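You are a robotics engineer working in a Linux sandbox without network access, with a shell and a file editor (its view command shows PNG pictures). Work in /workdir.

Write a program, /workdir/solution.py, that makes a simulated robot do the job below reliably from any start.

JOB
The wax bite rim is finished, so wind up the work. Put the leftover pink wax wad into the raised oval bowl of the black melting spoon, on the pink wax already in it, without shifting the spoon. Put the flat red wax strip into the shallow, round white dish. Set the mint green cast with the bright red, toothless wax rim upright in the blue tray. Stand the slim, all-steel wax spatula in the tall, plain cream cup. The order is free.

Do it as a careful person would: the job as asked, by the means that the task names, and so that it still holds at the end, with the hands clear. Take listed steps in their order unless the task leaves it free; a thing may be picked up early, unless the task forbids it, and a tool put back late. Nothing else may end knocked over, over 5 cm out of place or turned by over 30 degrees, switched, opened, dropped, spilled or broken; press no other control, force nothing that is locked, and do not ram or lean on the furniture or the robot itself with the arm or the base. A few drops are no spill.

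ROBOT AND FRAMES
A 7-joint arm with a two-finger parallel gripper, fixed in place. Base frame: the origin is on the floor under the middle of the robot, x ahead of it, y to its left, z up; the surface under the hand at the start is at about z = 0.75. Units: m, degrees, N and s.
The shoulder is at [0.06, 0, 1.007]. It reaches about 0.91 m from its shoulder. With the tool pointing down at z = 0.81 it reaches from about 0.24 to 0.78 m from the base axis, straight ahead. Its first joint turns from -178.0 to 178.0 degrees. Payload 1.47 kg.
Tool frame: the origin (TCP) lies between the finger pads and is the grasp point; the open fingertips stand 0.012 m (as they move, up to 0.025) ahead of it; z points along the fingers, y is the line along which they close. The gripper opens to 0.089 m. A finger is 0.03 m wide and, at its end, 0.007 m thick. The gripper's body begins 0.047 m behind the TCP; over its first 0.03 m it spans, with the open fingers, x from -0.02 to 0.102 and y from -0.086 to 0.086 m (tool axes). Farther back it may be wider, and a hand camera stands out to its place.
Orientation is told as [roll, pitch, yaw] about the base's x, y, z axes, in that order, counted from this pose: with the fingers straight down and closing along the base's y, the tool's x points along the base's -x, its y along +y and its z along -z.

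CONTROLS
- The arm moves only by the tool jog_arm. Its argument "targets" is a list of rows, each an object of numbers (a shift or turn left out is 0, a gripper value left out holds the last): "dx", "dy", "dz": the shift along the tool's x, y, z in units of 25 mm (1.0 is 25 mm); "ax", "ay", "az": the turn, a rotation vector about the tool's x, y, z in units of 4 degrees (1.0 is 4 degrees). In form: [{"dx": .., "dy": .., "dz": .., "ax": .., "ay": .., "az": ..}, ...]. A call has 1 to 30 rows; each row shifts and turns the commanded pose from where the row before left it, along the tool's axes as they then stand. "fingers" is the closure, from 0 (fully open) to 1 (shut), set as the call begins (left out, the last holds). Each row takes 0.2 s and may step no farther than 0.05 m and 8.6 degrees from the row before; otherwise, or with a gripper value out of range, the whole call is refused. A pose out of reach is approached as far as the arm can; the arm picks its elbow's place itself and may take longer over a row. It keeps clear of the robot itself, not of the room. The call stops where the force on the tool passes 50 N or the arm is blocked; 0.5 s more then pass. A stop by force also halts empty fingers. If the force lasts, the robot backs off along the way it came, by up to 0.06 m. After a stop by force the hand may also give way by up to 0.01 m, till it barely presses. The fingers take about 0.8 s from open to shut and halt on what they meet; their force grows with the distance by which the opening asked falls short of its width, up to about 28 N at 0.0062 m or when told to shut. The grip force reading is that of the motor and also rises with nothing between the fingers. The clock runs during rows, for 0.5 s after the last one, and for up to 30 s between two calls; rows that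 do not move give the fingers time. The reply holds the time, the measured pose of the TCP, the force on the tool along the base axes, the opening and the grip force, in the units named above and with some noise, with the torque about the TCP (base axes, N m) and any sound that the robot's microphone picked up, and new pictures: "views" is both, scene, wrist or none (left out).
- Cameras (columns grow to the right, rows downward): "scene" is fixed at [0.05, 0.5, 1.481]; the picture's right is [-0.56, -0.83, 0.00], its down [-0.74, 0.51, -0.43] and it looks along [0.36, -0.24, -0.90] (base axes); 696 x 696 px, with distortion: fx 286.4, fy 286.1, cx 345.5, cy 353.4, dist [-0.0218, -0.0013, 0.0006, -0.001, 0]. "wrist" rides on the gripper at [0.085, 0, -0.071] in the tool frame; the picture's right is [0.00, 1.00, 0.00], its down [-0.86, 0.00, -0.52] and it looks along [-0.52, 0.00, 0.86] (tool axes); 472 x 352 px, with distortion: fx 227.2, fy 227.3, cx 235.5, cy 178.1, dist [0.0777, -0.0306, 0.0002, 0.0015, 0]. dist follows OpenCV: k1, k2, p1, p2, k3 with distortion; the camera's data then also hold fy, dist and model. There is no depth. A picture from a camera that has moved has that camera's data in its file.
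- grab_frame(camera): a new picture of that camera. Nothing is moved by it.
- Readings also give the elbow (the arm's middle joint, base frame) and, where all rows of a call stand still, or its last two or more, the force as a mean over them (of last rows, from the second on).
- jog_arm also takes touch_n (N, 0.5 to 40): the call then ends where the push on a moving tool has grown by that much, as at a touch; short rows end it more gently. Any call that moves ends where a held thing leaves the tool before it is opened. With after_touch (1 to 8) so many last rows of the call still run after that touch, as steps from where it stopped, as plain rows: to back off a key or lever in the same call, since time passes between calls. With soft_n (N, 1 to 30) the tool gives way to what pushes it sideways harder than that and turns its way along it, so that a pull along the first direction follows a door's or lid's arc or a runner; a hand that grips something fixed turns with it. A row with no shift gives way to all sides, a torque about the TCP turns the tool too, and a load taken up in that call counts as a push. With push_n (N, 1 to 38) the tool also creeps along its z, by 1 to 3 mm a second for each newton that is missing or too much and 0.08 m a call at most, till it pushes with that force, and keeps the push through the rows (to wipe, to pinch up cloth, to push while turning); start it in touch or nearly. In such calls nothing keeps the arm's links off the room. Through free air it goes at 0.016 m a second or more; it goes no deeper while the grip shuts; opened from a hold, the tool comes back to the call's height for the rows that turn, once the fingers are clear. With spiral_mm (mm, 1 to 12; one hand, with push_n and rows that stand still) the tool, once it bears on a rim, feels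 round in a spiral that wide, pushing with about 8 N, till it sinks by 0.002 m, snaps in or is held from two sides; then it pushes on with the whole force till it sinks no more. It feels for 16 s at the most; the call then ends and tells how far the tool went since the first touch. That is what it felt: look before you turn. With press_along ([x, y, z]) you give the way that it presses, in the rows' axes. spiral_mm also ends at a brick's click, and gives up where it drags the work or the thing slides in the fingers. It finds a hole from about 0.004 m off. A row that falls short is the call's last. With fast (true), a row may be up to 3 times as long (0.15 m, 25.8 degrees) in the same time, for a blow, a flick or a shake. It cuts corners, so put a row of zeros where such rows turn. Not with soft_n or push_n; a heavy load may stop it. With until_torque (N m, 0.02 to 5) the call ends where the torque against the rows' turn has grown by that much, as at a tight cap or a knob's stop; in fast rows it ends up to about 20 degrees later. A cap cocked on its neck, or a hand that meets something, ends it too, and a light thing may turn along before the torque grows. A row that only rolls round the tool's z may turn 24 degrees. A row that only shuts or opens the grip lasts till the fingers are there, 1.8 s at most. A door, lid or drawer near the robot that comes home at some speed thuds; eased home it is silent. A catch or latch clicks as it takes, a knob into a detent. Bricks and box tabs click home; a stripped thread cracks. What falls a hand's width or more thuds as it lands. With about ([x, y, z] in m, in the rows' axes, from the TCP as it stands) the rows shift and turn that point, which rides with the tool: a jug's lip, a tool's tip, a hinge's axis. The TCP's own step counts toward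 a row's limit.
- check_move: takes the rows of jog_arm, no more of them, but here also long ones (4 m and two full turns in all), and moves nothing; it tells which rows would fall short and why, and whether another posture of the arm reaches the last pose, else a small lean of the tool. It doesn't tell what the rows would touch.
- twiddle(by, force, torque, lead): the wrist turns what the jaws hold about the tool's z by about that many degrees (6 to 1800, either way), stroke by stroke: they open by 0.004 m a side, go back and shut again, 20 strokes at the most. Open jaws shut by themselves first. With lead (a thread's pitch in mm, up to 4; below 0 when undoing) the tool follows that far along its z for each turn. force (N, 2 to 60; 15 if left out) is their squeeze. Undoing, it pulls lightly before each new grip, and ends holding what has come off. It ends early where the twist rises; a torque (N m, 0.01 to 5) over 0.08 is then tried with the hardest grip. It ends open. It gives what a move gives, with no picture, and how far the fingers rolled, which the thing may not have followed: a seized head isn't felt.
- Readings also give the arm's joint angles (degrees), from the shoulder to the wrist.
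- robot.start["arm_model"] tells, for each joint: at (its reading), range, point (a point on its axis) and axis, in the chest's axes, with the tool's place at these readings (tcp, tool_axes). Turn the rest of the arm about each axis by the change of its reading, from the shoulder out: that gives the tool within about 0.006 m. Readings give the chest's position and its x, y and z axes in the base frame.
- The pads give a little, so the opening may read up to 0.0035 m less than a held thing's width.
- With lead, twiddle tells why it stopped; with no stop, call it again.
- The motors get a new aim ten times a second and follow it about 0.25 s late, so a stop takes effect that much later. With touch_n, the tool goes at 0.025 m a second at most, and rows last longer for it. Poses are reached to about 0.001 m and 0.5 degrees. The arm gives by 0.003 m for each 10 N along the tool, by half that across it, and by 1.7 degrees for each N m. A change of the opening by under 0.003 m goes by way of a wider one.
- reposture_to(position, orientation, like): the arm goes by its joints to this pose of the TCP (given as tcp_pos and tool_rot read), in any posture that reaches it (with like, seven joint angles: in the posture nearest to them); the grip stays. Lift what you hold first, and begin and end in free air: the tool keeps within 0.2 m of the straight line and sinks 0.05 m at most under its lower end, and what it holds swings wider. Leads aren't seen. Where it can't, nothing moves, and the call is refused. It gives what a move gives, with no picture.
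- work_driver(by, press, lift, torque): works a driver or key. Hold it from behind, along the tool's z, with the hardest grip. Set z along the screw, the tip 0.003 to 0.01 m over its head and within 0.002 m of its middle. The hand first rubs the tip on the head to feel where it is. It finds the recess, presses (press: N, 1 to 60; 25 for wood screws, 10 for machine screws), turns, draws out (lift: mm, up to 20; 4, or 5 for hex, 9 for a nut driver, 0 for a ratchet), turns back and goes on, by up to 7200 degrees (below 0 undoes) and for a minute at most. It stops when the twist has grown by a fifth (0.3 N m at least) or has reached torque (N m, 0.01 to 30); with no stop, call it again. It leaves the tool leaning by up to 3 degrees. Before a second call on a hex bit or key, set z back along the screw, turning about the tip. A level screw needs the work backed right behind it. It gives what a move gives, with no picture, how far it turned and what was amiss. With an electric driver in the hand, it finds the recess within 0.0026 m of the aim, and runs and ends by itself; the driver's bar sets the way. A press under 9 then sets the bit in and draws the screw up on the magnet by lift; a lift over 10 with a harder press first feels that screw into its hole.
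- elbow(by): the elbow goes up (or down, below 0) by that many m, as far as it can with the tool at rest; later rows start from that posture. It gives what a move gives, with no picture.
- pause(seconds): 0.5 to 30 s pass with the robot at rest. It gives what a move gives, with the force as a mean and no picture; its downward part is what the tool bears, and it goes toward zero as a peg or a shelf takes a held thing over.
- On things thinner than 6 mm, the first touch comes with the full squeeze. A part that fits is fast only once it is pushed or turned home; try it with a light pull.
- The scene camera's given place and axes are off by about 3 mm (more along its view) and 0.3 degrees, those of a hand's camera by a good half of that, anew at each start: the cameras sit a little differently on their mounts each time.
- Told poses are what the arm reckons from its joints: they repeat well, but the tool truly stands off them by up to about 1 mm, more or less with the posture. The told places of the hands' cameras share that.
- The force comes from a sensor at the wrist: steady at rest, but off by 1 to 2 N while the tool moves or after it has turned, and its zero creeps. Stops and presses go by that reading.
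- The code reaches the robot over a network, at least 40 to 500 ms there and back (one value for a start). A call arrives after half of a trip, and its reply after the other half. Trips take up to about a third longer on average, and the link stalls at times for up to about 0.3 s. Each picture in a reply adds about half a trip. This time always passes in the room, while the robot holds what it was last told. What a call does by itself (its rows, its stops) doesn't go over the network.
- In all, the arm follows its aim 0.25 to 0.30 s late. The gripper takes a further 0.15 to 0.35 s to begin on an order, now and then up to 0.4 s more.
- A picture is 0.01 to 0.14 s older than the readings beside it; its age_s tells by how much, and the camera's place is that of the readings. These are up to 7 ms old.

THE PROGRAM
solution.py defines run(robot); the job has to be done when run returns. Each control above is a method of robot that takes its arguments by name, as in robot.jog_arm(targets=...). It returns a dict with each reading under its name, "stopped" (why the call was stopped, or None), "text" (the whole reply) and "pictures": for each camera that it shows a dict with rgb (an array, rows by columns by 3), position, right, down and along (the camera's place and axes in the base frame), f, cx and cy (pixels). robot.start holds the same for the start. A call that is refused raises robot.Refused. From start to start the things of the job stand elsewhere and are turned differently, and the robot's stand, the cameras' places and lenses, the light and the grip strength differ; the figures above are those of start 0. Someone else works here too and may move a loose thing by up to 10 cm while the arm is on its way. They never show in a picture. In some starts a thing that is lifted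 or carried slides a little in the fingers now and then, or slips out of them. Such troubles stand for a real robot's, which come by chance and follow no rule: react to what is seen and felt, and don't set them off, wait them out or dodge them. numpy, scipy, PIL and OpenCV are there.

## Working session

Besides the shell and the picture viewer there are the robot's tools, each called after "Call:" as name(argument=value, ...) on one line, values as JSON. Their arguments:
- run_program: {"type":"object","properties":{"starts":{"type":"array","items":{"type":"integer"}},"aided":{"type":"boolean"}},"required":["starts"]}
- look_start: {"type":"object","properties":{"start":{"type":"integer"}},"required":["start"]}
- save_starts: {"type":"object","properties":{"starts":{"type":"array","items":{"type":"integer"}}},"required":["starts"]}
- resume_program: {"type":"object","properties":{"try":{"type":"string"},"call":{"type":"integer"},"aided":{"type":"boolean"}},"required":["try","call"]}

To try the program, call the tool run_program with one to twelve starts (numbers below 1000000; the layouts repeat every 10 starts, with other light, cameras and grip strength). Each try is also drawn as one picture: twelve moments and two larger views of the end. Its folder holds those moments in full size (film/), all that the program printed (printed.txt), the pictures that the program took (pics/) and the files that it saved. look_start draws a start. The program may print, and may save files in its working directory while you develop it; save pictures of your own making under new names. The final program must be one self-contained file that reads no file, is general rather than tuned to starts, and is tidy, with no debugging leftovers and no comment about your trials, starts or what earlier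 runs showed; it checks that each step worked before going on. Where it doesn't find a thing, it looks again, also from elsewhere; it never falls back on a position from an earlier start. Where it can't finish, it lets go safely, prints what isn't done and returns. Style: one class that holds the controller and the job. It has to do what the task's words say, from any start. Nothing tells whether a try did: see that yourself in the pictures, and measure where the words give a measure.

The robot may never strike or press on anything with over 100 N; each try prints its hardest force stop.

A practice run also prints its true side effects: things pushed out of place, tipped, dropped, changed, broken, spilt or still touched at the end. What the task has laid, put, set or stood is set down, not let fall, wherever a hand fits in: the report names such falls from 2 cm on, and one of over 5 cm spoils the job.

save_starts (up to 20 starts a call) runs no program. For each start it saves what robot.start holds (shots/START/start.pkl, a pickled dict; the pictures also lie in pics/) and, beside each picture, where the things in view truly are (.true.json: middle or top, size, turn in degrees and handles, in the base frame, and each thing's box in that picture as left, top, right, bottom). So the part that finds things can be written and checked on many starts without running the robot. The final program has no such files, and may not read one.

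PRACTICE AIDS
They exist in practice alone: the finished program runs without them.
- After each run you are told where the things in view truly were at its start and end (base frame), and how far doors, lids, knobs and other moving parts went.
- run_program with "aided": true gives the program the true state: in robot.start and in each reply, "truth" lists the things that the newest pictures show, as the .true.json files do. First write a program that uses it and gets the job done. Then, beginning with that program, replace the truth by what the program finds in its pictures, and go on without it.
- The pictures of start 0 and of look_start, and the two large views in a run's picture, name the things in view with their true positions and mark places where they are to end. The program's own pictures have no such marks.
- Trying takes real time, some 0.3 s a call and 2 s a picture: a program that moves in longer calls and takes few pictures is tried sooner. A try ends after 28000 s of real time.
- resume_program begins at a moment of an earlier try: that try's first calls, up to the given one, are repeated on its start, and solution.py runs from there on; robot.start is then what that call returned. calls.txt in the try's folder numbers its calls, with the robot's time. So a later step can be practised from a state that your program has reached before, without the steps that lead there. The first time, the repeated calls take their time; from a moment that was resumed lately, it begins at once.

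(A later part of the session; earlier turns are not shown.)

```bash
cd /workdir/dev; ls; wc -l p*.py; cat p0_head.py p1_geom.py
```

```text
aided_job.py
base.py
bias.py
build.sh
castm.py
data.py
dk.py
ds.py
e2.sh
ed.py
ev.py
ev2.py
ev3.py
ev4.py
geo.py
lg.sh
log.txt
lq.sh
mc.py
mk.py
mont.py
old
p0_head.py
p1_geom.py
p2_motion.py
p3_vision.py
p4_plan.py
p5_job.py
pl.py
sh.py
sp1.py
sp2.py
stats.py
tail.py
tail2.py
tail3.py
tail4.py
v10
v9
wb.py
  112 p0_head.py
  189 p1_geom.py
  173 p2_motion.py
  404 p3_vision.py
  153 p4_plan.py
  329 p5_job.py
   10 pl.py
 1370 total
"""Winds up the wax work at a dental bench: wad, strip, cast and spatula go to their places.

Lengths are in m and angles in degrees. A pose is (position, rotation matrix) of the TCP in the
base frame; a spot is (x, y, heading) of a thing on the bench.
"""
from itertools import product
from types import SimpleNamespace

import cv2
import numpy as np
from scipy.spatial.transform import Rotation

TABLE = 0.75
UP = np.array([0.0, 0.0, 1.0])

# The robot.
DOWN = np.diag([-1.0, 1.0, -1.0])
CAMERA = np.array([0.085, 0.0, -0.071])
FULL_GAP, FINGER_WIDTH = 0.0893, 0.03
TIP_AT_GAP = ([0.0, 0.008, 0.022, 0.036, 0.049, 0.062, 0.076, 0.089],
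              [0.0243, 0.0248, 0.025, 0.0245, 0.0229, 0.0203, 0.0168, 0.0121])
HAND_LENGTH, WRIST_OFFSET = 0.247, 0.076
WRIST_REACH = (0.17, 0.638)
MIDDLE_SPIN = 15   # the tool swivels half a turn to either side of this
HOVER = 0.055      # height over the grasp for the last look
RELEASE = 0.014    # by how much the fingers open to let go
LEAST_ROOM = 0.002  # between the hand and other things
HIDDEN = 0.008      # a line of sight with less room than this may be blocked
AMPLE_ROOM = 0.015  # on the way
PITCHES = (-42, 58)  # between these, neither the camera nor the back of the hand meets the bench
PINCH_COST = 5
ROUNDS, ATTEMPTS = 3, 6

# Things to move: size along and across the heading, and height; the fingertips' height in the grasp,
# the height that a pad must reach under to bite, and the steepest pitch of the hand for carrying.
# A hold is the camera's side, counted from the thing's heading, the grip's shift toward that side,
# and a cost. Pinches are holds that only serve to draw a thing out of a tight spot. A skewed grip
# turns the thing straight as it shuts.
LOADS = {
    "cast": dict(goal="tray", size=(0.060, 0.063, 0.031), tips=0.005, bite=0.015, pitch=30, skews=(0,),
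                 holds=[(90, 0, 0), (270, 0, 0), (0, -0.007, 0.7), (180, 0.007, 0.7)],
                 pinches=[*product((90, 270), (-0.01, 0.01)), (0, -0.018), (180, 0.018)]),
    "strip": dict(goal="dish", size=(0.046, 0.012, 0.005), tips=0.0, bite=0.002, pitch=15, skews=(0, -12, 12, -24, 24),
                  holds=[(side, shift, 70 * abs(shift)) for side in (0, 180)
                         for shift in (0, -0.01, 0.01, -0.019, 0.019)],
                  pinches=[*product((0, 180), (-0.028, 0.028)), *product((90, 270), (0, -0.006, 0.006, -0.012, 0.012))]),
    "wad": dict(goal="bowl", size=(0.040, 0.026, 0.020), tips=0.005, bite=0.009, pitch=15, skews=(0, -15, 15),
                holds=[(0, 0, 0), (180, 0, 0), (90, 0, 4), (270, 0, 4)],
                pinches=[*product((0, 180), (-0.014, 0.014)), *product((90, 270), (-0.009, 0.009))]),
    "spatula": dict(goal="cup", size=(0.165, 0.006, 0.006), tips=0.0, bite=0.002, pitch=15, skews=(0,),
                    holds=[(0, 0.04, 0), (180, 0.04, 0), (0, -0.04, 2.5), (180, -0.04, 2.5)],
                    pinches=[*product((0, 180), (0, -0.02, 0.02, -0.055, 0.055))]),
}
# Where they go: heights of the floor and the rim over the bench, and the outer size.
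GOALS = {
    "tray": dict(floor=0.004, rim=0.030, size=(0.160, 0.110)),
    "dish": dict(floor=0.003, rim=0.016, size=(0.093, 0.093)),
    "bowl": dict(floor=0.068, rim=0.074, size=(0.066, 0.041)),
    "cup": dict(floor=0.005, rim=0.095, size=(0.067, 0.067)),
}
TIN_OFFSET, TIN_RADIUS, TIN_HEIGHT = 0.094, 0.034, 0.038

# Marks on the upright cast, in mm: toward its front, to its left, up.
CAST_RIM = [(-11, -23.5, 28), (-5, -22.5, 28), (1, -21, 28), (7, -18.5, 28), (13, -15, 28),
            (18, -10, 28), (21, -4, 28), (22, 2, 28), (21.5, 8, 28), (20, 13, 28), (3, 22, 27)]
CAST_MINT = [(-23, -23, 19), (-23, -11, 16), (-24, 0, 16), (-24, 11, 16), (-22, 22, 25), (-11, 22, 26)]
CAST_HALF_BASE = [(-29, 7), (-28, 20), (-20, 29), (-6, 30), (7, 29), (18, 24), (26, 15), (30, 5)]
CAST_PALATE = [(-10, -9, 19), (-11, 9, 19), (2, -6, 19), (2, 8, 19), (-5, 0, 19)]

# The median colour of a wide view of the room in true colours, in the channels of a view.
ROOM_COLOUR = (0.0, -0.02)

# A fit scores 1 where all of a thing's marks are seen as they should be.
FAINT, LIKELY, FOUND, SURE = 0.25, 0.42, 0.58, 0.8
THINGS = ("cast", "tray", "bowl", "cup", "dish", "wad", "strip", "spatula")   # the plainest first

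# The open parts of the desk and of the bench before and beside it, counted from the middle of the
# desk's front edge: (left, right), (front, back).
DESK_LENGTH = 0.80
WORK_AREAS = [((-0.85, 0.28), (-0.275, 0.21)), ((-0.85, 0.40), (0.0, 0.21)), ((-0.85, -0.40), (-0.275, 0.35))]
# What stands on and over the desk, likewise, with (bottom, top) and a radius added all round.
DESK_FITTINGS = {
    "lamp": ((0.062, 0.062), (0.168, 0.168), (0.0, 0.035), 0.043),
    "flame": ((0.062, 0.062), (0.168, 0.168), (0.0, 0.08), 0.012),
    "torch": ((0.32, 0.32), (0.103, 0.103), (0.0, 0.15), 0.028),
    "lighter": ((0.18, 0.25), (0.17, 0.30), (0.0, 0.015), 0.0),
    "left cases": ((-0.33, -0.04), (0.18, 0.50), (0.0, 0.05), 0.0),
    "middle cases": ((-0.04, 0.14), (0.22, 0.50), (0.0, 0.04), 0.0),
    "right cases": ((0.23, 0.40), (0.18, 0.50), (0.0, 0.08), 0.0),
    "piles": ((-0.40, 0.40), (0.27, 0.50), (0.0, 0.20), 0.0),
    "phone": ((-0.45, -0.32), (0.17, 0.50), (0.0, 0.16), 0.0),
    "shelf": ((-0.42, 0.42), (0.18, 0.50), (0.21, 0.80), 0.0),
    "post": ((0.38, 0.55), (0.17, 0.50), (0.0, 1.50), 0.0),
}


class WaxBench:
    """The controller and the job."""

    def __init__(self, robot):
        self.robot = robot
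        self.state = robot.start
        self.shoulder = np.add(robot.start["chest position"], robot.start["arm_model"]["point"][0])
        self.spots = {}
        self.placed = set()
        self.released = set()
        self.tints = {"wrist": 0.0, "scene": 0.0}
        self.mount_error = np.zeros(3)
        self.tumbled = None
        self.load = None
        self.grasp = None

    # ------------------------------------------------------------------ geometry

    @staticmethod
    def wrap(angle):
        return (angle + 180) % 360 - 180

    @staticmethod
    def unit(heading):
        return np.array([np.cos(np.radians(heading)), np.sin(np.radians(heading)), 0.0])

    @staticmethod
    def heading(vector):
        return np.degrees(np.arctan2(vector[1], vector[0]))

    @staticmethod
    def apart(a, b):
        return np.hypot(a[0] - b[0], a[1] - b[1])

    @staticmethod
    def turn(rotation_vector):
        return Rotation.from_rotvec(rotation_vector, degrees=True).as_matrix()

    @staticmethod
    def point(spot, height=0.0):
        return np.array([spot[0], spot[1], TABLE + height])

    @staticmethod
    def raised(pose, height):
        return pose[0] + UP * height, pose[1]

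    @staticmethod
    def tip(gap):
        """How far the fingertips stand ahead of the TCP."""
        return np.interp(gap, *TIP_AT_GAP)

    def azimuth(self, point):
        return self.heading(point[:2] - self.shoulder[:2])

    def attitude(self, facing, lean=(0, 0, 0)):
        """The tool with its camera toward a heading and its fingers swung out along `lean`."""
        return self.turn(np.cross(lean, UP)) @ self.turn(UP * (facing - 180)) @ DOWN

    def facing_and_lean(self, rotation):
        axis = rotation[:, 2]
        lean = self.unit(self.heading(axis)) * np.degrees(np.arccos(np.clip(-axis[2], -1, 1)))
        return self.heading(self.turn(np.cross(UP, lean)) @ rotation[:, 0]), lean

    def spin(self, pose):
        """The tool's swivel from where its camera stands on the side away from the robot."""
        swivel = self.facing_and_lean(pose[1])[0] - self.azimuth(pose[0])
        return MIDDLE_SPIN + self.wrap(swivel - MIDDLE_SPIN)

    def wrist(self, pose):
        """The wrist's centre and the direction of its bending axis."""
        axis = pose[1][:, 2]
        knuckle = pose[0] - HAND_LENGTH * axis
        across = np.cross(axis, self.shoulder - knuckle)
        across /= np.linalg.norm(across) + 1e-9
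        return knuckle + WRIST_OFFSET * np.cross(across, axis), across

    def in_reach(self, pose):
        distance = np.linalg.norm(self.wrist(pose)[0] - self.shoulder)
        return WRIST_REACH[0] < distance < WRIST_REACH[1]

    def on_desk(self, right, back, height=0.0):
        desk = self.spots["desk"]
        return self.point(desk, height) + right * self.unit(desk[2]) + back * self.unit(desk[2] + 90)

    def on_bench(self, places, margin=0.0):
        """Which places lie in the open part of the bench, by a margin."""
        desk = self.spots["desk"]
        right, back = np.moveaxis((places[..., :2] - desk[:2]) @ self.turn(UP * desk[2])[:2, :2], -1, 0)
        return np.any([(a + margin < right) & (right < b - margin) & (c + margin < back) & (back < d - margin)
                       for (a, b), (c, d) in WORK_AREAS], axis=0)

    def lies_in(self, name, holder):
        """Whether a thing's outline is within the rim of the tray or the dish."""
        if holder not in self.spots or holder not in ("tray", "dish"):
            return False
        spot, middle = self.spots[name], self.spots[holder]
        outline = self.rings(LOADS[name]["size"], 2, [0], 0)[0] @ self.turn(UP * spot[2]).T + self.point(spot)
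        local = ((outline - self.point(middle)) @ self.turn(UP * middle[2]))[:, :2] / GOALS[holder]["size"]
        return np.linalg.norm(local, np.inf if holder == "tray" else 2, axis=1).max() < 0.47

    def ground(self, name):
        """The height over the bench of what a thing lies on."""
        return sum(GOALS[holder]["floor"] for holder in ("tray", "dish") if self.lies_in(name, holder))

    # ------------------------------------------------------------------ clearance

    def obstacles(self, without=()):
        """Upright rounded boxes as rows of: centre (3), heading, half sizes (3), radius."""
        boxes, heaped = [], self.released - {self.load, *without}

        def add(foot, heading, length, width, height, radius=0.0):
            boxes.append([*(foot + UP * height / 2), heading,
                          length / 2 - radius, width / 2 - radius, height / 2, radius])

        for name, spot in self.spots.items():
            if name in without or name == self.load:
                continue
            foot, along, across = self.point(spot), self.unit(spot[2]), self.unit(spot[2] + 90)
            if name == "desk":
                for right, back, height, radius in DESK_FITTINGS.values():
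                    add(self.on_desk(np.mean(right), np.mean(back), height[0]), spot[2],
                        np.ptp(right) + 2 * radius, np.ptp(back) + 2 * radius, np.ptp(height), radius)
            elif name in LOADS:
                length, width, height = LOADS[name]["size"]
                add(foot, spot[2], length, width, width if name == "cast" and self.tumbled else height, width / 3)
            elif name == "tray":
                (length, width), rim = GOALS[name]["size"], GOALS[name]["rim"]
                for side in (-0.5, 0.5):
                    add(foot + side * (length - 0.008) * along, spot[2], 0.008, width, rim)
                    add(foot + side * (width - 0.008) * across, spot[2], length, 0.008, rim)
            elif name == "dish":
                (width, _), rim = GOALS[name]["size"], GOALS[name]["rim"]
                for side in range(0, 360, 30):
                    add(foot + (width / 2 - 0.003) * self.unit(side), side, 0.006, width / 4, rim)
            elif name == "bowl":
                (length, width), rim = GOALS[name]["size"], GOALS[name]["rim"]
                heap = 0.016 * ("wad" in heaped)
                add(foot + UP * (rim - 0.016), spot[2], length, width, 0.016 + heap, width / 2)
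                add(foot - 0.055 * along + UP * TIN_HEIGHT, spot[2], 0.055, 0.012, rim - TIN_HEIGHT)
                add(foot - TIN_OFFSET * along, 0, 2 * TIN_RADIUS, 2 * TIN_RADIUS, TIN_HEIGHT, TIN_RADIUS)
            else:
                (width, _), rim = GOALS[name]["size"], GOALS[name]["rim"]
                add(foot, 0, width, width, rim, width / 2)
                if "spatula" in heaped:
                    add(foot + UP * rim, 0, 0.13, 0.13, 0.075, 0.065)
        return np.reshape(boxes, (-1, 8))

    def hand_balls(self, gap):
        """The hand as rows of: centre (3) in the tool frame, radius."""
        tip, pad = self.tip(gap), gap / 2
        balls = [(0, 0, -0.074, 0.028), (-0.043, 0, -0.102, 0.03), (0.092, 0, -0.085, 0.026),
                 (0.06, 0, -0.11, 0.015), (0, 0, -0.18, 0.05), (0, 0, -HAND_LENGTH, 0.052)]
        for side in (-1, 1):
            for x, (back, radius) in product((-0.011, 0, 0.011),
                                             ((0.004, 0.0045), (0.014, 0.006), (0.027, 0.007))):
                balls.append((x, side * (pad + radius), tip - back, radius))
            balls += [(0, side * (pad + 0.011), tip - 0.044, 0.016),
                      (0, side * (pad + 0.018), tip - 0.06, 0.018),
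                      (0, side * (0.042 + 0.28 * gap), -0.066, 0.02),
                      (0, side * 0.027, -0.074, 0.028), (0, side * 0.02, -0.105, 0.036),
                      (0, side * 0.018, -0.14, 0.038)]
        return np.array(balls)

    def all_balls(self):
        """The hand with what it holds, or else at any opening."""
        if self.load:
            return np.vstack([self.hand_balls(self.gap), self.load_balls(self.grasp)])
        return np.vstack([self.hand_balls(FULL_GAP), self.hand_balls(0.02)])

    @staticmethod
    def load_balls(grasp):
        """The thing as a grasp holds it, in the same form."""
        length, width, height = LOADS[grasp.name]["size"]
        radius = height / 2
        centre, axes = grasp.load_pose
        grid = product(np.linspace(-1, 1, int(length / height) + 1) * (length / 2 - radius),
                       (radius - width / 2, width / 2 - radius))
        return np.array([[*(centre + axes @ (x, y, 0)), radius] for x, y in grid])

    @staticmethod
    def outside(a, b):
        """The signed distance from a corner's solid, given the distances beyond its two faces."""
        return np.hypot(np.maximum(a, 0), np.maximum(b, 0)) + np.minimum(np.maximum(a, b), 0)

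    def distances(self, points, boxes):
        """How far each point is beside each box, and how far over or under it."""
        x, y, z = np.moveaxis(points[..., None, :] - boxes[:, :3], -1, 0)
        cos, sin = np.cos(np.radians(boxes[:, 3])), np.sin(np.radians(boxes[:, 3]))
        level = self.outside(abs(x * cos + y * sin) - boxes[:, 4], abs(y * cos - x * sin) - boxes[:, 5])
        return level - boxes[:, 7], abs(z) - boxes[:, 6]

    def clearance(self, poses, balls, boxes):
        """The least distance between the boxes and the balls, with the wrist, at these poses."""
        centres = []
        for pose in poses:
            wrist, across = self.wrist(pose)
            centres += [pose[0] + balls[:, :3] @ pose[1].T, wrist + np.outer((-0.06, 0, 0.06), across)]
        radii = np.tile(np.append(balls[:, 3], [0.052] * 3), len(poses))
        return (self.outside(*self.distances(np.vstack(centres), boxes)) - radii[:, None]).min(initial=np.inf)

    @staticmethod
    def headroom(poses, balls):
        """The least height of the balls over the bench."""
        return min((p[2] + balls[:, :3] @ r[2] - balls[:, 3]).min() for p, r in poses) - TABLE
```

```bash
cd /workdir/dev; cat p2_motion.py
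```

```text
    # ------------------------------------------------------------------ motion

    @property
    def pose(self):
        rotation = Rotation.from_euler("xyz", self.state["tool_rot"], degrees=True)
        return np.array(self.state["tcp_pos"]), rotation.as_matrix() @ DOWN

    @property
    def gap(self):
        return self.state["finger_gap"]

    @staticmethod
    def rows(poses):
        """The rows of jog_arm that lead from the first pose through the others."""
        rows = []
        for (p, r), (next_p, next_r) in zip(poses, poses[1:]):
            shift = r.T @ (next_p - p) / 0.025
            turn = Rotation.from_matrix(r.T @ next_r).as_rotvec(degrees=True) / 4
            rows.append(dict(zip(("dx", "dy", "dz", "ax", "ay", "az"), map(float, (*shift, *turn)))))
        return rows

    def line(self, start, end, pace, near_sweep=0.0, bend=np.zeros((2, 3))):
        """Eased poses along a line; the tool swivels the way that is nearest near_sweep."""
        (facing, lean), (end_facing, end_lean) = (self.facing_and_lean(p[1]) for p in (start, end))
        sweep = near_sweep + self.wrap(end_facing - facing - near_sweep)
        knots = np.linspace(start[0], end[0], len(bend)) + bend
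        steps = int(max(np.linalg.norm(np.diff(knots, axis=0), axis=1).sum() / 0.045,
                        (abs(sweep) + np.linalg.norm(end_lean - lean)) / 7.8) / pace) + 1
        positions, shares = self.spread(knots, 2 * steps + 1), np.linspace(0, 1, 2 * steps + 1)
        return [(positions[i], self.attitude(facing + shares[i] * sweep, lean + shares[i] * (end_lean - lean)))
                for i in (*range(1, 2 * steps, 2), 2 * steps)]

    def spin_now(self):
        by_joint = -self.state["joint angles"][6]
        return by_joint + self.wrap(self.spin(self.pose) - by_joint)

    def detour(self, start, end):
        """The sideways bend that best keeps a load over bare bench, where a slip does no harm."""
        normal = self.unit(self.heading(end - start) + 90)
        bends = np.array([np.outer((0, a, (a + b) / 2, b, 0), normal)
                          for a, b in product(np.linspace(-0.18, 0.18, 13), repeat=2)])
        tracks = np.linspace(start, end, 41) + [self.spread(bend, 41) for bend in bends]
        boxes = self.obstacles(without=[LOADS[self.load]["goal"]])
        beside = self.distances(tracks, boxes)[0].min(-1) - LOADS[self.load]["size"][1] / 2
        radius = np.linalg.norm((tracks - self.shoulder)[..., :2], axis=2)
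        risk = (self.ramp(beside, 0.035, -0.005) + ~self.on_bench(tracks, 0.06) + 3 * ~self.on_bench(tracks, 0.03)
                + 3 * (radius > max(radius[0, 0], radius[0, -1], 0.62) + 0.01))
        lengths = np.linalg.norm(np.diff(tracks, axis=1), axis=2)
        return bends[(lengths * (1 + 10 * risk[:, 1:])).sum(1).argmin()]

    @staticmethod
    def spread(knots, count):
        """So many evenly spaced values along a chain of vectors."""
        shares = np.linspace(0, len(knots) - 1, count)
        return np.transpose([np.interp(shares, range(len(knots)), values) for values in knots.T])

    def route(self, end):
        """The way up, and the way across and down to a pose, nowhere higher than the things call for."""
        start, pace = self.pose, 0.7 if self.load else 1.0
        sweep = self.spin(end) - self.spin_now() + self.wrap(self.azimuth(end[0]) - self.azimuth(start[0]))
        balls, boxes = self.all_balls(), self.obstacles()

        def room(pose):
            slack = WRIST_REACH[1] + 0.02 - np.linalg.norm(self.wrist(pose)[0] - self.shoulder)
            return min(self.clearance([pose], balls, boxes), self.headroom([pose], balls), slack, AMPLE_ROOM)

        def lift(pose):
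            rises = np.linspace(0, 0.55, 24) ** 2 if room(pose) < AMPLE_ROOM else [0]
            return max(rises, key=lambda rise: room(self.raised(pose, rise)) - 0.01 * rise)

        lowest = TABLE + (0.05 if all(goal in self.spots for goal in GOALS) else 0.22)
        first, last = (self.raised(pose, max(0.0, lowest - pose[0][2])) for pose in (start, end))
        inward = np.outer((0, -0.7, -1, -0.7, 0), self.unit(self.azimuth((start[0] + end[0]) / 2)))
        bends, paths = [self.detour(start[0], end[0])] if self.load else [], []
        for bend in bends + [0 * inward, 0.05 * inward, 0.1 * inward]:
            path = [first] + self.line(first, last, pace, sweep, bend)
            steps = abs(np.subtract.outer(range(len(path)), range(len(path))))
            lifts, heights = np.array([(lift(pose), pose[0][2]) for pose in path]).T
            # The arm cuts corners, so a pose's neighbours are lifted too, though not over its height.
            shared = np.minimum(lifts, lifts + heights - heights[:, None]) - 0.02 * np.maximum(steps - 2, 0)
            path = [*map(self.raised, path, shared.max(1))]
            paths.append((min(map(room, path)), path))
            if paths[-1][0] > 0.8 * AMPLE_ROOM:
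                break
        path = max(paths, key=lambda rated: rated[0])[1]
        rise = self.line(start, path[0], pace) if path[0][0][2] > start[0][2] + 0.001 else []
        sink = self.line(path[-1], end, pace) if path[-1][0][2] > end[0][2] + 0.001 else []
        return rise, path[1:] + sink

    def jog(self, rows, **options):
        """One call of jog_arm. Where the fingers have met, the load is taken to lie under the hand."""
        self.state = self.robot.jog_arm(targets=rows, **options)
        if self.load and self.gap < 0.001:
            self.lose_load()

    def lose_load(self):
        (position, rotation), (centre, axes) = self.pose, self.grasp.load_pose
        self.spots[self.load] = np.append((position + rotation @ centre)[:2], self.heading(rotation @ axes[:, 0]))
        self.released.add(self.load)
        self.load = None

    def follow(self, poses, **options):
        """Runs through the poses. Returns whether the last one was reached with nothing amiss."""
        rows, load = [], self.load
        for row in self.rows([self.pose] + poses):
            parts = int(max(np.linalg.norm([row[k + a] for a in "xyz"]) for k in "da") / 1.99) + 1
            rows += [{key: value / parts for key, value in row.items()}] * parts
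        for first in range(0, len(rows), 30):
            self.jog(rows[first:first + 30], **options)
            if self.state["stopped"] or self.load != load:
                return False
        return self.miss(poses[-1]) < 0.012

    def miss(self, pose, here=None):
        """How far the tool is off a pose, with a turn counted at a hand's length."""
        here = here or self.pose
        angle = Rotation.from_matrix(here[1].T @ pose[1]).magnitude()
        return max(np.linalg.norm(here[0] - pose[0]), 0.1 * angle)

    def slide(self, pose, pace=0.5, **options):
        return self.follow(self.line(self.pose, pose, pace), **options)

    def shift(self, vector, pace=0.5, **options):
        return self.slide((self.pose[0] + vector, self.pose[1]), pace, **options)

    def travel(self, pose, gap=FULL_GAP):
        """Goes to a pose by a free route. An empty hand opens to the gap once it has risen."""
        rise, onward = self.route(pose)
        if self.load or abs(self.gap - gap) < 0.003:
            return self.follow(rise + onward)
        return (not rise or self.follow(rise)) and self.follow(onward, fingers=self.closure(gap))

    def can_travel(self, pose, onward):
        path = sum(self.route(pose), [])
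        path = path[::-(len(path) // 28 + 1)][::-1] + [onward]
        return "would fall short" not in self.robot.check_move(targets=self.rows([self.pose] + path))

    def lookout(self, azimuth, radius=0.52):
        """A high pose, clear of everything, from which the hand camera overlooks the bench."""
        rotation = self.attitude(azimuth, 30 * self.unit(azimuth))
        return self.point(self.shoulder, 0.43) + radius * self.unit(azimuth) - rotation @ CAMERA, rotation

    def right_elbow(self):
        """Where the elbow has drifted to the side, brings it back on top, high over the bench."""
        azimuth = self.azimuth(self.pose[0])
        if abs(self.state["joint angles"][2]) > 55 and self.travel(self.lookout(azimuth)):
            try:
                self.state = self.robot.reposture_to(
                    position=self.state["tcp_pos"], orientation=self.state["tool_rot"],
                    like=[float(azimuth), -20, 0, 125, 0, 45, 0])
            except self.robot.Refused:
                self.state = self.robot.elbow(by=0.2)

    def feel(self, vector, force, step=0.0015):
        """Creeps along a vector. Returns whether it ended at a touch."""
        position, rotation = self.pose
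        count = int(np.linalg.norm(vector) / step) + 1
        self.follow([(position + vector * (i + 1) / count, rotation) for i in range(count)], touch_n=force)
        return bool(self.state["stopped"])

    @staticmethod
    def closure(gap):
        return float(np.clip(1 - gap / FULL_GAP, 0, 1))

    def set_gap(self, gap):
        """Moves the fingers and waits till they rest."""
        self.jog([{}] * 3, fingers=self.closure(gap))
        for _ in range(4):
            before = self.gap
            self.jog([{}])
            if abs(self.gap - before) < 0.0006:
                break
```

```bash
cd /workdir/dev; cat p3_vision.py
```

```text
    # ------------------------------------------------------------------ pictures

    def make_view(self, camera, blind_parts=()):
        """(projection matrix, image) of the last picture, with lens and tint corrected and parts blanked out.

        The image's channels are logarithms, so that shadows and exposure hardly matter:
        of the brightness, of red over green and of blue over green.
        """
        picture = self.state["pictures"][camera]
        lens = np.array([[picture["f"], 0, picture["cx"]],
                         [0, picture.get("fy", picture["f"]), picture["cy"]], [0, 0, 1]])
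        axes = np.array([picture["right"], picture["down"], picture["along"]])
        eye = picture["position"] + self.pose[1] @ self.mount_error * (camera == "wrist")
        matrix = lens @ np.column_stack([axes, -axes @ eye])
        rgb = cv2.GaussianBlur(np.asarray(picture["rgb"], np.float32), (0, 0), 0.5)
        red, green, blue = np.moveaxis(np.log(rgb + 8), 2, 0)
        maps = cv2.initUndistortRectifyMap(lens, np.asarray(picture.get("dist", [0.0] * 5), float),
                                           None, lens, red.shape[::-1], cv2.CV_32FC1)
        image = cv2.remap(np.dstack([(red + green + blue) / 3, red - green, blue - green]),
                          *maps, cv2.INTER_LINEAR, borderValue=[np.nan] * 3)
        image[..., 1:] -= self.tints[camera]
        for part in blind_parts:
            pixels = self.project(matrix, self.pose[0] + part @ self.pose[1].T)
            cv2.fillConvexPoly(image, cv2.convexHull(pixels.astype(np.int32)), [np.nan] * 3)
        return matrix, image

    def balance(self, camera, views):
        """Learns a camera's tint from wide views, and returns them with it taken out."""
        tint = np.nanmedian([image[..., 1:] for _, image in views], axis=(0, 1, 2)) - ROOM_COLOUR
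        self.tints[camera] += tint
        for _, image in views:
            image[..., 1:] -= tint
        return views

    def blind_parts(self):
        """Corners, in the tool frame, of what blocks the hand camera's sight."""
        pad, tip = self.gap / 2, self.tip(self.gap)
        knuckle = [(pad - 0.002, tip - 0.048), (pad + 0.026, tip - 0.048)]
        outlines = (knuckle + [(pad - 0.002, tip + 0.002), (pad + 0.01, tip + 0.002)],
                    knuckle + [(0.003, -0.05), (0.06 + 0.55 * pad, -0.05)])
        parts = [np.array([(x, side * y, z) for x in (-0.018, 0.018) for y, z in outline])
                 for outline in outlines for side in (-1, 1)]
        if self.load:
            centre, axes = self.grasp.load_pose
            corners = np.array(list(product((-0.5, 0.5), repeat=3))) * np.add(LOADS[self.load]["size"], 0.006)
            parts.append(centre + corners @ axes.T)
        return parts

    def snap(self, camera="wrist"):
        """A new view, taken once the arm has come to rest."""
        self.jog([{}], views=camera)
        return self.make_view(camera, self.blind_parts() if camera == "wrist" else ())

    @staticmethod
    def project(matrix, points):
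        scaled = points @ matrix[:, :3].T + matrix[:, 3]
        return np.clip(scaled[..., :2] / np.maximum(scaled[..., 2:], 1e-6), -5000, 5000)

    @staticmethod
    def eye(view):
        return -np.linalg.solve(view[0][:, :3], view[0][:, 3])

    def cast_rays(self, view, pixels, height):
        """Where the rays through these pixels meet the level at a height over the bench."""
        rays = np.column_stack([pixels, np.ones(len(pixels))]) @ np.linalg.inv(view[0][:, :3]).T
        eye = self.eye(view)
        return (eye + rays * (TABLE + height - eye[2]) / np.minimum(rays[:, 2:], -1e-6))[:, :2]

    def sample(self, view, points):
        """The three channels at an array of rows of points; NaN where they aren't in sight."""
        pixels = self.project(view[0], points).astype(np.float32)
        values = cv2.remap(view[1], pixels, None, cv2.INTER_LINEAR, borderValue=[np.nan] * 3)
        return np.moveaxis(values, 2, 0)

    def probe(self, view, spots, marks):
        """The three channels at a thing's marks (in its own frame), for each spot that it may have."""
        x, y, z = np.reshape(marks, (-1, 3)).T
        cos, sin = np.cos(np.radians(spots[:, 2:])), np.sin(np.radians(spots[:, 2:]))
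        points = np.stack([spots[:, :1] + x * cos - y * sin, spots[:, 1:2] + x * sin + y * cos,
                           TABLE + z + 0 * cos], axis=-1)
        return self.sample(view, points).reshape(3, len(spots), *np.shape(marks)[:-1])

    @staticmethod
    def rings(size, squareness, offsets, height, count=20):
        """Marks round an oval (squareness 2) or a box, by offset from its edge and by direction."""
        angles = (np.arange(count) + 0.5) * 2 * np.pi / count
        rays = np.column_stack([np.cos(angles), np.sin(angles)])
        edge = rays / np.linalg.norm(rays, squareness, axis=1, keepdims=True)
        normals = np.sign(edge) * abs(edge) ** (squareness - 1) / size[:2]
        normals /= np.linalg.norm(normals, axis=1, keepdims=True)
        marks = edge * size[:2] / 2 + np.multiply.outer(offsets, normals)
        return np.dstack([marks, np.full(marks.shape[:2], height)])

    @staticmethod
    def ramp(value, zero, one):
        return np.clip((value - zero) / (one - zero), 0, 1)

    @staticmethod
    def seen_mean(values, axis, unseen=np.nan):
        count = np.isfinite(values).sum(axis, keepdims=True)
        return np.where(count, np.nansum(values, axis, keepdims=True) / np.maximum(count, 1), unseen)

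    @staticmethod
    def wax(colour):
        """High for red and salmon; nil for grey, for the orange wood and for the lilac mat."""
        return np.maximum(colour[1] - np.maximum(1.6 * colour[2], -1.2 * colour[2] - 0.02), 0)

    def mint(self, colour):
        return self.ramp(-colour[1] - 2 * np.maximum(colour[2], 0), 0.11, 0.2)

    def blue(self, colour):
        return self.ramp(np.minimum(colour[2], -colour[1]), 0.05, 0.14)

    def grey(self, colour):
        return self.ramp(np.hypot(colour[1], colour[2]), 0.25, 0.13)

    # ------------------------------------------------------------------ what things look like
    # Each method rates, for each spot, a row of marks: 1 if as expected, NaN if out of sight.

    def rate_wax(self, view, spots, marks):
        colour = self.probe(view, spots, marks)
        wax, lighter = self.wax(colour), colour[0] - self.seen_mean(colour[0, :, -1:], 2)
        level = self.seen_mean(wax[:, 0], 1)
        glare = self.ramp(lighter, 0.2, 0.45) * self.ramp(self.seen_mean(wax[:, 1:3], (1, 2)), 0.03, 0.08)
        filled = np.maximum(self.ramp(wax / np.maximum(level, 0.16)[:, None], 0.2, 0.8),
                            glare * self.ramp(level, 0.3, 0.2)[:, None])
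        return filled[:, :3].mean(1) - filled[:, 3:].mean(1), level

    def rate_wad(self, view, spots):
        marks = self.rings((0.040, 0.027), 2.7, (-0.008, -0.004, -0.002, 0.002, 0.0045, 0.008), 0.011)
        edge, level = self.rate_wax(view, spots, marks)
        return edge * self.ramp(level, 0.8, 0.62) * self.ramp(level, 0.12, 0.24)

    def rate_strip(self, view, spots):
        marks = self.rings(LOADS["strip"]["size"], 12, (-0.004, -0.003, -0.0015, 0.0015, 0.003, 0.006), 0.004)
        return self.rate_wax(view, spots, marks)[0]

    def rate_cast(self, view, spots):
        spread = np.array([(0, 0, 0), (3, 0, 0), (-3, 0, 0), (0, 3, 0), (0, -3, 0)])[:, None]
        rim, mint, palate = (self.probe(view, spots, (spread + marks) / 1000)
                             for marks in (CAST_RIM, CAST_MINT, CAST_PALATE))
        parts = [self.ramp(self.wax(rim), 0.15, 0.5).mean(1), self.mint(mint).mean(1),
                 self.ramp(np.minimum(palate[1], palate[2]), 0.1, 0.22).mean(1)]
        weakest = np.min([self.seen_mean(part, 1, 1.0) for part in parts], axis=0)
        return np.hstack(parts) * self.ramp(weakest, -0.3, 0.4)

    def lined(self, colour):
        """How far the edges run lengthwise, for each second cross-section of a band of marks."""
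        slopes = np.diff(colour)
        slopes[1] *= 2
        a = slopes[:, :, 2::2]
        alike = [(2 * a * b).sum((0, 3)) / ((a * a + b * b).sum((0, 3)) + 0.008)
                 for b in (slopes[:, :, 1::2], slopes[:, :, :-1:2])]
        return self.ramp(np.minimum(*alike), 0.1, 0.8)

    def rate_standing(self, view, spots):
        """The spatula as it leans out of the cup: a thin line unlike both its flanks."""
        marks = [[(0.36 * z, y, z) for y in np.linspace(-0.0056, 0.0056, 9)] for z in np.linspace(0.03, 0.15, 27)]
        colour = self.probe(view, spots, marks)
        left, right = (colour[:, :, 1::2, 3:6] - colour[:, :, 1::2, flank, None] for flank in (0, -1))
        apart = self.ramp((left * right).sum(0).max(-1), 0.0005, 0.004)
        return apart * (0.5 + 0.5 * self.lined(colour)) * self.grey(colour)[:, 1::2, 4]

    def rate_spatula(self, view, spots):
        """Long parallel edges that end where they should, along a grey shaft with a gleam on top."""
        marks = [[(x, y, 0.0035) for y in np.linspace(-0.0056, 0.0056, 9)] for x in np.linspace(-0.1, 0.1, 101)]
        colour = self.probe(view, spots, marks)
        lined = self.lined(colour)
        beyond = self.seen_mean(lined[:, :5], 1, 0.4) + self.seen_mean(lined[:, -5:], 1, 0.4)
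        light, red, blue = colour[:, :, 24:76].reshape(3, len(spots), 4, 13, 9).mean(3)
        shine = light - red
        gleam = shine[..., 3:6].max(-1) - np.maximum(shine[..., :4].min(-1), shine[..., 5:].min(-1))
        tint = np.hypot(red, blue)[..., 3:6].mean(-1)
        border = np.hypot(red[..., 0] - red[..., -1], blue[..., 0] - blue[..., -1])
        steel = self.ramp(gleam, 0.0, 0.06) * self.ramp(tint, 0.24, 0.14) * self.ramp(border, 0.3, 0.15)
        polish = self.seen_mean(0.3 * np.minimum(gleam, 0.3) - 0.5 * tint, 1)
        return (lined[:, 6:44] - 0.25 * beyond + polish) * self.ramp(self.seen_mean(steel, 1), 0.1, 0.9)

    def rate_tray(self, view, spots):
        rim, size = GOALS["tray"]["rim"], np.array(GOALS["tray"]["size"])
        offsets = -0.012, -0.005, -0.002, 0.002, 0.005, 0.012
        blue = np.minimum(self.blue(self.probe(view, spots, self.rings(size, 14, offsets, rim, 32))),
                          self.blue(self.probe(view, spots, self.rings(size - 0.008, 14, offsets, 0.004, 32))))
        return blue[:, :3].mean(1) - blue[:, 3:].mean(1)

    def rate_dish(self, view, spots):
        spec = GOALS["dish"]
        marks = self.rings(spec["size"], 2, (-0.018, -0.01, -0.0015, 0.002, 0.005), spec["rim"], 24)
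        colour = self.probe(view, spots, marks)
        white = colour[0] - 1.5 * np.hypot(colour[1], colour[2])
        step = white[:, 2:3] - white[:, 3:]
        edge = 0.75 * self.ramp(step, 0, 0.15).mean(1) + 0.25 * self.ramp(step[:, 0], 0, 0.8)
        brighter = self.seen_mean(white[:, :2].mean(1) - white[:, 4], 1)
        return edge * self.grey(colour)[:, :2].mean(1) * self.ramp(brighter, -0.05, 0.1)

    def rate_cup(self, view, spots):
        """A thin pale ring round a shaded hollow."""
        spec = GOALS["cup"]
        colour = self.probe(view, spots, self.rings(spec["size"], 2, (-0.02, -0.007, -0.002, 0.003), spec["rim"], 24))
        deep, wall, rim, outside = np.moveaxis(colour[0], 1, 0)
        ring = (0.35 * self.ramp(rim - wall, -0.03, 0.1) + 0.45 * self.ramp(rim - outside, -0.03, 0.12)
                + 0.2 * self.ramp(2 * rim - wall - outside, 0, 1.2))
        hollow = self.ramp(self.seen_mean(rim - deep, 1), 0.0, 0.25)
        return ring * self.grey(colour)[:, :3].min(1) * hollow

    def rate_bowl(self, view, spots):
        """Pink wax in a black oval, with the pale tin that bears the spoon behind it."""
        wax = self.probe(view, spots, self.rings((0.053, 0.032), 2, (-0.008, -0.003, -0.0015), 0.068))
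        rim = self.probe(view, spots, self.rings((0.053, 0.032), 2, (0.0015, 0.003), 0.07))
        pink = self.ramp(wax[1, :, :2], 0.03, 0.12) * self.ramp(wax[2, :, :2], -0.2, -0.08)
        framed = self.ramp(wax[0, :, 1:].mean(1) - rim[0].mean(1), 0.0, 0.8)
        tin = self.probe(view, spots, self.rings([2 * TIN_RADIUS] * 2, 2, (-0.016, -0.003, 0.005), TIN_HEIGHT, 12)
                         - (TIN_OFFSET, 0, 0))
        pale = self.ramp(tin[0, :, :2] - tin[0, :, 2:], 0.0, 0.4).mean(1) * self.grey(tin)[:, 0]
        return pink.mean(1) * (0.2 + 0.8 * framed) * (0.5 + 0.55 * self.seen_mean(pale, 1, 0.5))

    def rate_desk(self, view, spots):
        """A light, warm top against the dull bench and floor: wood at both ends, a mat between."""
        end, insets = DESK_LENGTH / 2, np.array([0.003, 0.012, 0.03])
        edge = [[(a, inset, 0) for a in np.linspace(-0.37, 0.37, 20)]
                + [(side * (end - inset), b, 0) for side in (-1, 1) for b in np.linspace(0.02, 0.16, 7)]
                for inset in (*insets, *-insets)]
        light, red, _ = self.probe(view, spots, edge)
        warm = red + 0.25 * light
        wood, mat = (self.probe(view, spots, list(product(rights, (0.025, 0.08, 0.14), [0])))
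                     for rights in ((-0.36, -0.25, 0.27, 0.36), (-0.17, -0.05, 0.1, 0.2)))
        (right, _), (back, _), _, radius = DESK_FITTINGS["lamp"]
        lamp = self.probe(view, spots, self.rings([2 * radius] * 2, 2, (-0.003, -0.007, 0.002, 0.007), 0.012)
                          + (right, back, 0))[0]
        return np.hstack([self.ramp(warm[:, :3] - warm[:, 3:], 0.05, 0.25).mean(1),
                          self.ramp(lamp[:, 2:] - lamp[:, :2], 0.1, 0.5).mean(1),
                          self.ramp(np.minimum(wood[1] + 0.05, -wood[2]), 0.08, 0.2),
                          self.ramp(np.minimum(mat[1], mat[2] + 0.03), -0.03, 0.04)])

    # ------------------------------------------------------------------ finding things

    def score(self, name, views, spots, share=0.7):
        """How well each spot fits the views; it counts less if under this share of marks is in sight."""
        scores = []
        for chunk in np.array_split(spots, len(spots) // 2000 + 1):
            rates = np.array([getattr(self, "rate_" + name)(view, chunk) for view in views])
            in_sight = np.isfinite(rates).any(0).mean(1)
            scores.append(self.seen_mean(rates, (0, 2), 0.0).ravel() * np.minimum(in_sight / share, 1))
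        return np.concatenate(scores)

    def fit(self, name, views, spot, share=0.7):
        """Climbs from a spot to the best one near it: (score, spot)."""
        step, turn = {"desk": (0.01, 2), "tray": (0.006, 6), "spatula": (0.002, 1.5),
                      "dish": (0.002, 0), "cup": (0.002, 0)}.get(name, (0.002, 6))
        moves = np.array(list(product((0, -1, 1), repeat=3))) * (step, step, turn)
        if name == "spatula":
            moves = np.vstack([moves, np.outer(np.arange(-12, 13, 3), (step, 0, 0))])
        for scale in (1, 0.5, 0.25):
            for _ in range(8):
                trials = spot + scale * moves @ self.turn(UP * spot[2]).T
                scores = self.score(name, views, trials, share)
                spot = trials[scores.argmax()]
                if scores.argmax() == 0:
                    break
        return scores.max(), spot

    def guesses(self, name, view):
        """Spots worth rating, by what the view shows at them."""
        colour = np.moveaxis(view[1], 2, 0)
        if name == "spatula":
            return self.line_guesses(view)
        # Each: the pixels that may be its middle, their height, the grid's pitch and the headings.
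        likely, height, pitch, headings = {
            "wad": (self.wax(colour) > 0.2, 0.011, 0.004, range(0, 180, 30)),
            "strip": (self.wax(colour) > 0.1, 0.004, 0.004, range(0, 180, 15)),
            "cast": (np.minimum(colour[1], colour[2]) > 0.2, 0.019, 0.005, range(0, 360, 20)),
            "bowl": (self.wax(colour) > 0.15, 0.068, 0.004, range(0, 360, 20)),
            "tray": (self.blue(colour) > 0.5, 0.03, 0.012, range(0, 180, 15)),
            "dish": (self.grey(colour) > 0.5, 0.016, 0.004, [0]),
            "cup": (self.grey(colour) > 0.5, 0.095, 0.003, [0]),
            "desk": (np.isfinite(colour[0]), 0.0, 0.035, range(0, 360, 10))}[name]
        if name in ("tray", "dish"):
            likely |= colour[1] > 0.2
        places = self.cast_rays(view, np.argwhere(likely)[:, ::-1], height)
        places = places[np.linalg.norm(places - self.shoulder[:2], axis=1) < 0.95]
        cells = np.unique(np.round(places / pitch) @ (1, 1j)) * pitch
        return np.column_stack([np.repeat(cells.real, len(headings)), np.repeat(cells.imag, len(headings)),
                                np.tile(headings, len(cells))])

    def line_guesses(self, view):
        """Spots along the straight edges in a view."""
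        light = np.nan_to_num((view[1][..., 0] - 3.2) * 105).clip(0, 255).astype(np.uint8)
        lines = cv2.createLineSegmentDetector(scale=1.0).detect(light)[0]
        spots = []
        if lines is not None:
            for a, b in self.cast_rays(view, lines.reshape(-1, 2), 0.0035).reshape(-1, 2, 2):
                if 0.02 < np.linalg.norm(b - a) < 0.18:
                    heading = self.heading(b - a)
                    spots += [(*((a + b) / 2 + x * self.unit(heading)[:2] + y * self.unit(heading + 90)[:2]), heading)
                              for x in np.linspace(-0.06, 0.06, 9) for y in (-0.002, 0, 0.002)]
        return np.reshape(spots, (-1, 3))

    def sight_room(self, name, eye, spots):
        """By how much the line of sight to a thing clears the other things, for each spot."""
        height = GOALS[name]["rim"] if name in GOALS else LOADS[name]["size"][2]
        tops = np.reshape(spots, (-1, 3)) * (1, 1, 0) + UP * (TABLE + height)
        rays = eye - tops
        lines = tops + np.minimum(np.arange(0, 0.1, 0.008)[:, None, None] / rays[:, 2:], 1) * rays
        boxes = self.obstacles(without=[name, "tray", "dish", *(LOADS if name in GOALS else ())])
        boxes = boxes[boxes[:, 2] < TABLE + GOALS["cup"]["rim"]]
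        return self.outside(*self.distances(lines, boxes)).min((0, 2), initial=1)

    def plausible(self, name, view, spots):
        """Which spots lie on the open bench, and neither in nor behind another thing."""
        if name == "desk":
            return abs(self.wrap(spots[:, 2] + 90 - self.heading((spots - self.shoulder).T))) < 65
        return (self.sight_room(name, self.eye(view), spots) > -0.002) & self.on_bench(spots)

    def search(self, name, views):
        """The best fit of a thing, near its last spot if it has one: (score, spot)."""
        last = self.spots.get(name)
        best = (0.0, None) if last is None else self.fit(name, views, last)
        if best[0] and not any(self.plausible(name, view, best[1][None]) for view in views):
            best = 0.0, None
        lead = 0.15 * (best[0] > FOUND)
        for view in views:
            spots = self.guesses(name, view)
            if last is not None:
                spots = spots[np.linalg.norm((spots - last)[:, :2], axis=1) < 0.16]
            elif name != "desk":
                spots = spots[self.on_bench(spots)]
            if not len(spots):
                continue
            scores = self.score(name, [view], spots)
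            leading = np.argsort(-scores)[:400]
            spots, scores = spots[leading], scores[leading] * self.plausible(name, view, spots[leading])
            for _ in range(4):
                if scores.max() < 0.25:
                    break
                guess = spots[scores.argmax()]
                scores[np.linalg.norm((spots - guess)[:, :2], axis=1) < 0.02] = 0
                score, spot = self.fit(name, views, guess)
                if score > best[0] + lead and self.plausible(name, view, spot[None])[0]:
                    best, lead = (score, spot), 0
        return best

    def sight(self, name, views, least=FOUND):
        """Notes a thing's spot if the views show it well enough, and returns whether they do."""
        score, spot = self.search(name, views)
        if score > least:
            self.spots[name] = spot
        return score > least

    @staticmethod
    def cast_marks():
        """Marks all over the cast as rows of: place (3) from its middle, outward direction (3), 1 for wax."""
        base = np.array([(x, side * y, 0) for x, y in CAST_HALF_BASE for side in (-1, 1)])
        wall, outward = np.multiply(CAST_RIM, (1.2, 1.2, 1)), np.array([1, 1, 0]) / 30
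        parts = [(base + UP, base * outward, 0), (base + 12 * UP, base * outward, 0), (0.8 * base, -UP, 0),
                 (CAST_MINT, UP, 0), (CAST_RIM + CAST_PALATE, UP, 1), (wall, wall * outward, 1)]
        middle = UP * LOADS["cast"]["size"][2] / 2
        return np.array([(*(place / 1000 - middle), *normal, waxen) for places, normals, waxen in parts
                         for place, normal in zip(*np.broadcast_arrays(places, normals))])

    def score_tumbled(self, view, centres, rotations):
        """How well the cast fits at each pose, by its colours and by their absence round its outline."""
        marks, sight = self.cast_marks(), self.eye(view) - centres.mean(0)
        points = centres[:, None] + marks[:, :3] @ rotations.swapaxes(1, 2)
        spokes = self.rings((2, 2), 2, [0], 0)[0, :, :2] @ np.linalg.svd([sight])[2][1:]
        outline = np.take_along_axis(points, (points @ spokes.T).argmax(1)[..., None], 1)
        colour = self.sample(view, np.hstack([points, outline + 0.004 * spokes]))
        red = self.ramp(np.maximum(self.wax(colour), np.minimum(colour[1], colour[2])), 0.15, 0.3)
        bleached = self.ramp(colour[0], 5.2, 5.4) * self.ramp(-colour[1] - np.maximum(colour[2], 0), 0.015, 0.05)
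        masks = np.nan_to_num([red, np.maximum(self.mint(colour), bleached), self.ramp(colour[0], 4.1, 3.7)], nan=0.2)
        (red, mint, dark), beyond = np.split(masks, [len(marks)], axis=2)
        facing = self.ramp(sight / np.linalg.norm(sight) @ rotations @ marks[:, 3:6].T, 0.0, 0.5)
        matched = facing * np.where(marks[:, 6], red, mint) + (1 - facing) * (red + mint)
        return np.maximum(matched, 0.4 * dark).mean(1) * (1 - 0.8 * beyond[:2].sum(0).mean(1))

    def cast_pose(self, views):
        """The best fit of the cast near its last spot, however it lies: (score, centre, axes)."""
        random = np.random.default_rng(0)

        def best_near(fit, spread, twist, count):
            noise = random.uniform(-1, 1, (2, count, 3)) * (np.arange(count) > 0)[:, None]
            centres, rotations = fit[1] + spread * noise[0], self.turn(twist * noise[1]) @ fit[2]
            scores = np.mean([self.score_tumbled(view, centres, rotations) for view in views], axis=0)
            return scores.max(), centres[scores.argmax()], rotations[scores.argmax()]

        rough = best_near((0, self.point(self.spots["cast"], 0.025), np.eye(3)), (0.16, 0.16, 0), 180, 4000)
        fits = [best_near(rough, 0.012, 180, 300) for _ in range(24)]
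        for stage, twist in enumerate(np.geomspace(35, 3, 22)):
            fits = sorted(fits, key=lambda fit: -fit[0])[:24 - stage]
            fits = [best_near(fit, twist / 4000, twist, 100) for fit in fits]
        return max(fits, key=lambda fit: fit[0])

    def bowl_is_heaped(self, view):
        """Whether the salmon wad covers the bluer pink of the wax in the bowl."""
        marks = self.rings((0.053, 0.032), 2, (-0.009, -0.006, 0.012, 0.02), 0.07)
        colour = self.probe(view, self.spots["bowl"][None], marks).reshape(3, 2, -1)
        _, red, blue = np.subtract(*np.nanmedian(colour, axis=2).T)
        return blue < 0.13 * red

    def cup_is_used(self, view):
        """Whether the spatula is seen leaning out of the cup, to whichever side."""
        spots = [(*(self.spots["cup"] + aside * self.unit(heading + 90))[:2], heading)
                 for heading in range(0, 360, 4) for aside in np.linspace(-0.012, 0.012, 9)]
        return self.score("standing", [view], np.array(spots), 1.0).max() > FOUND
```

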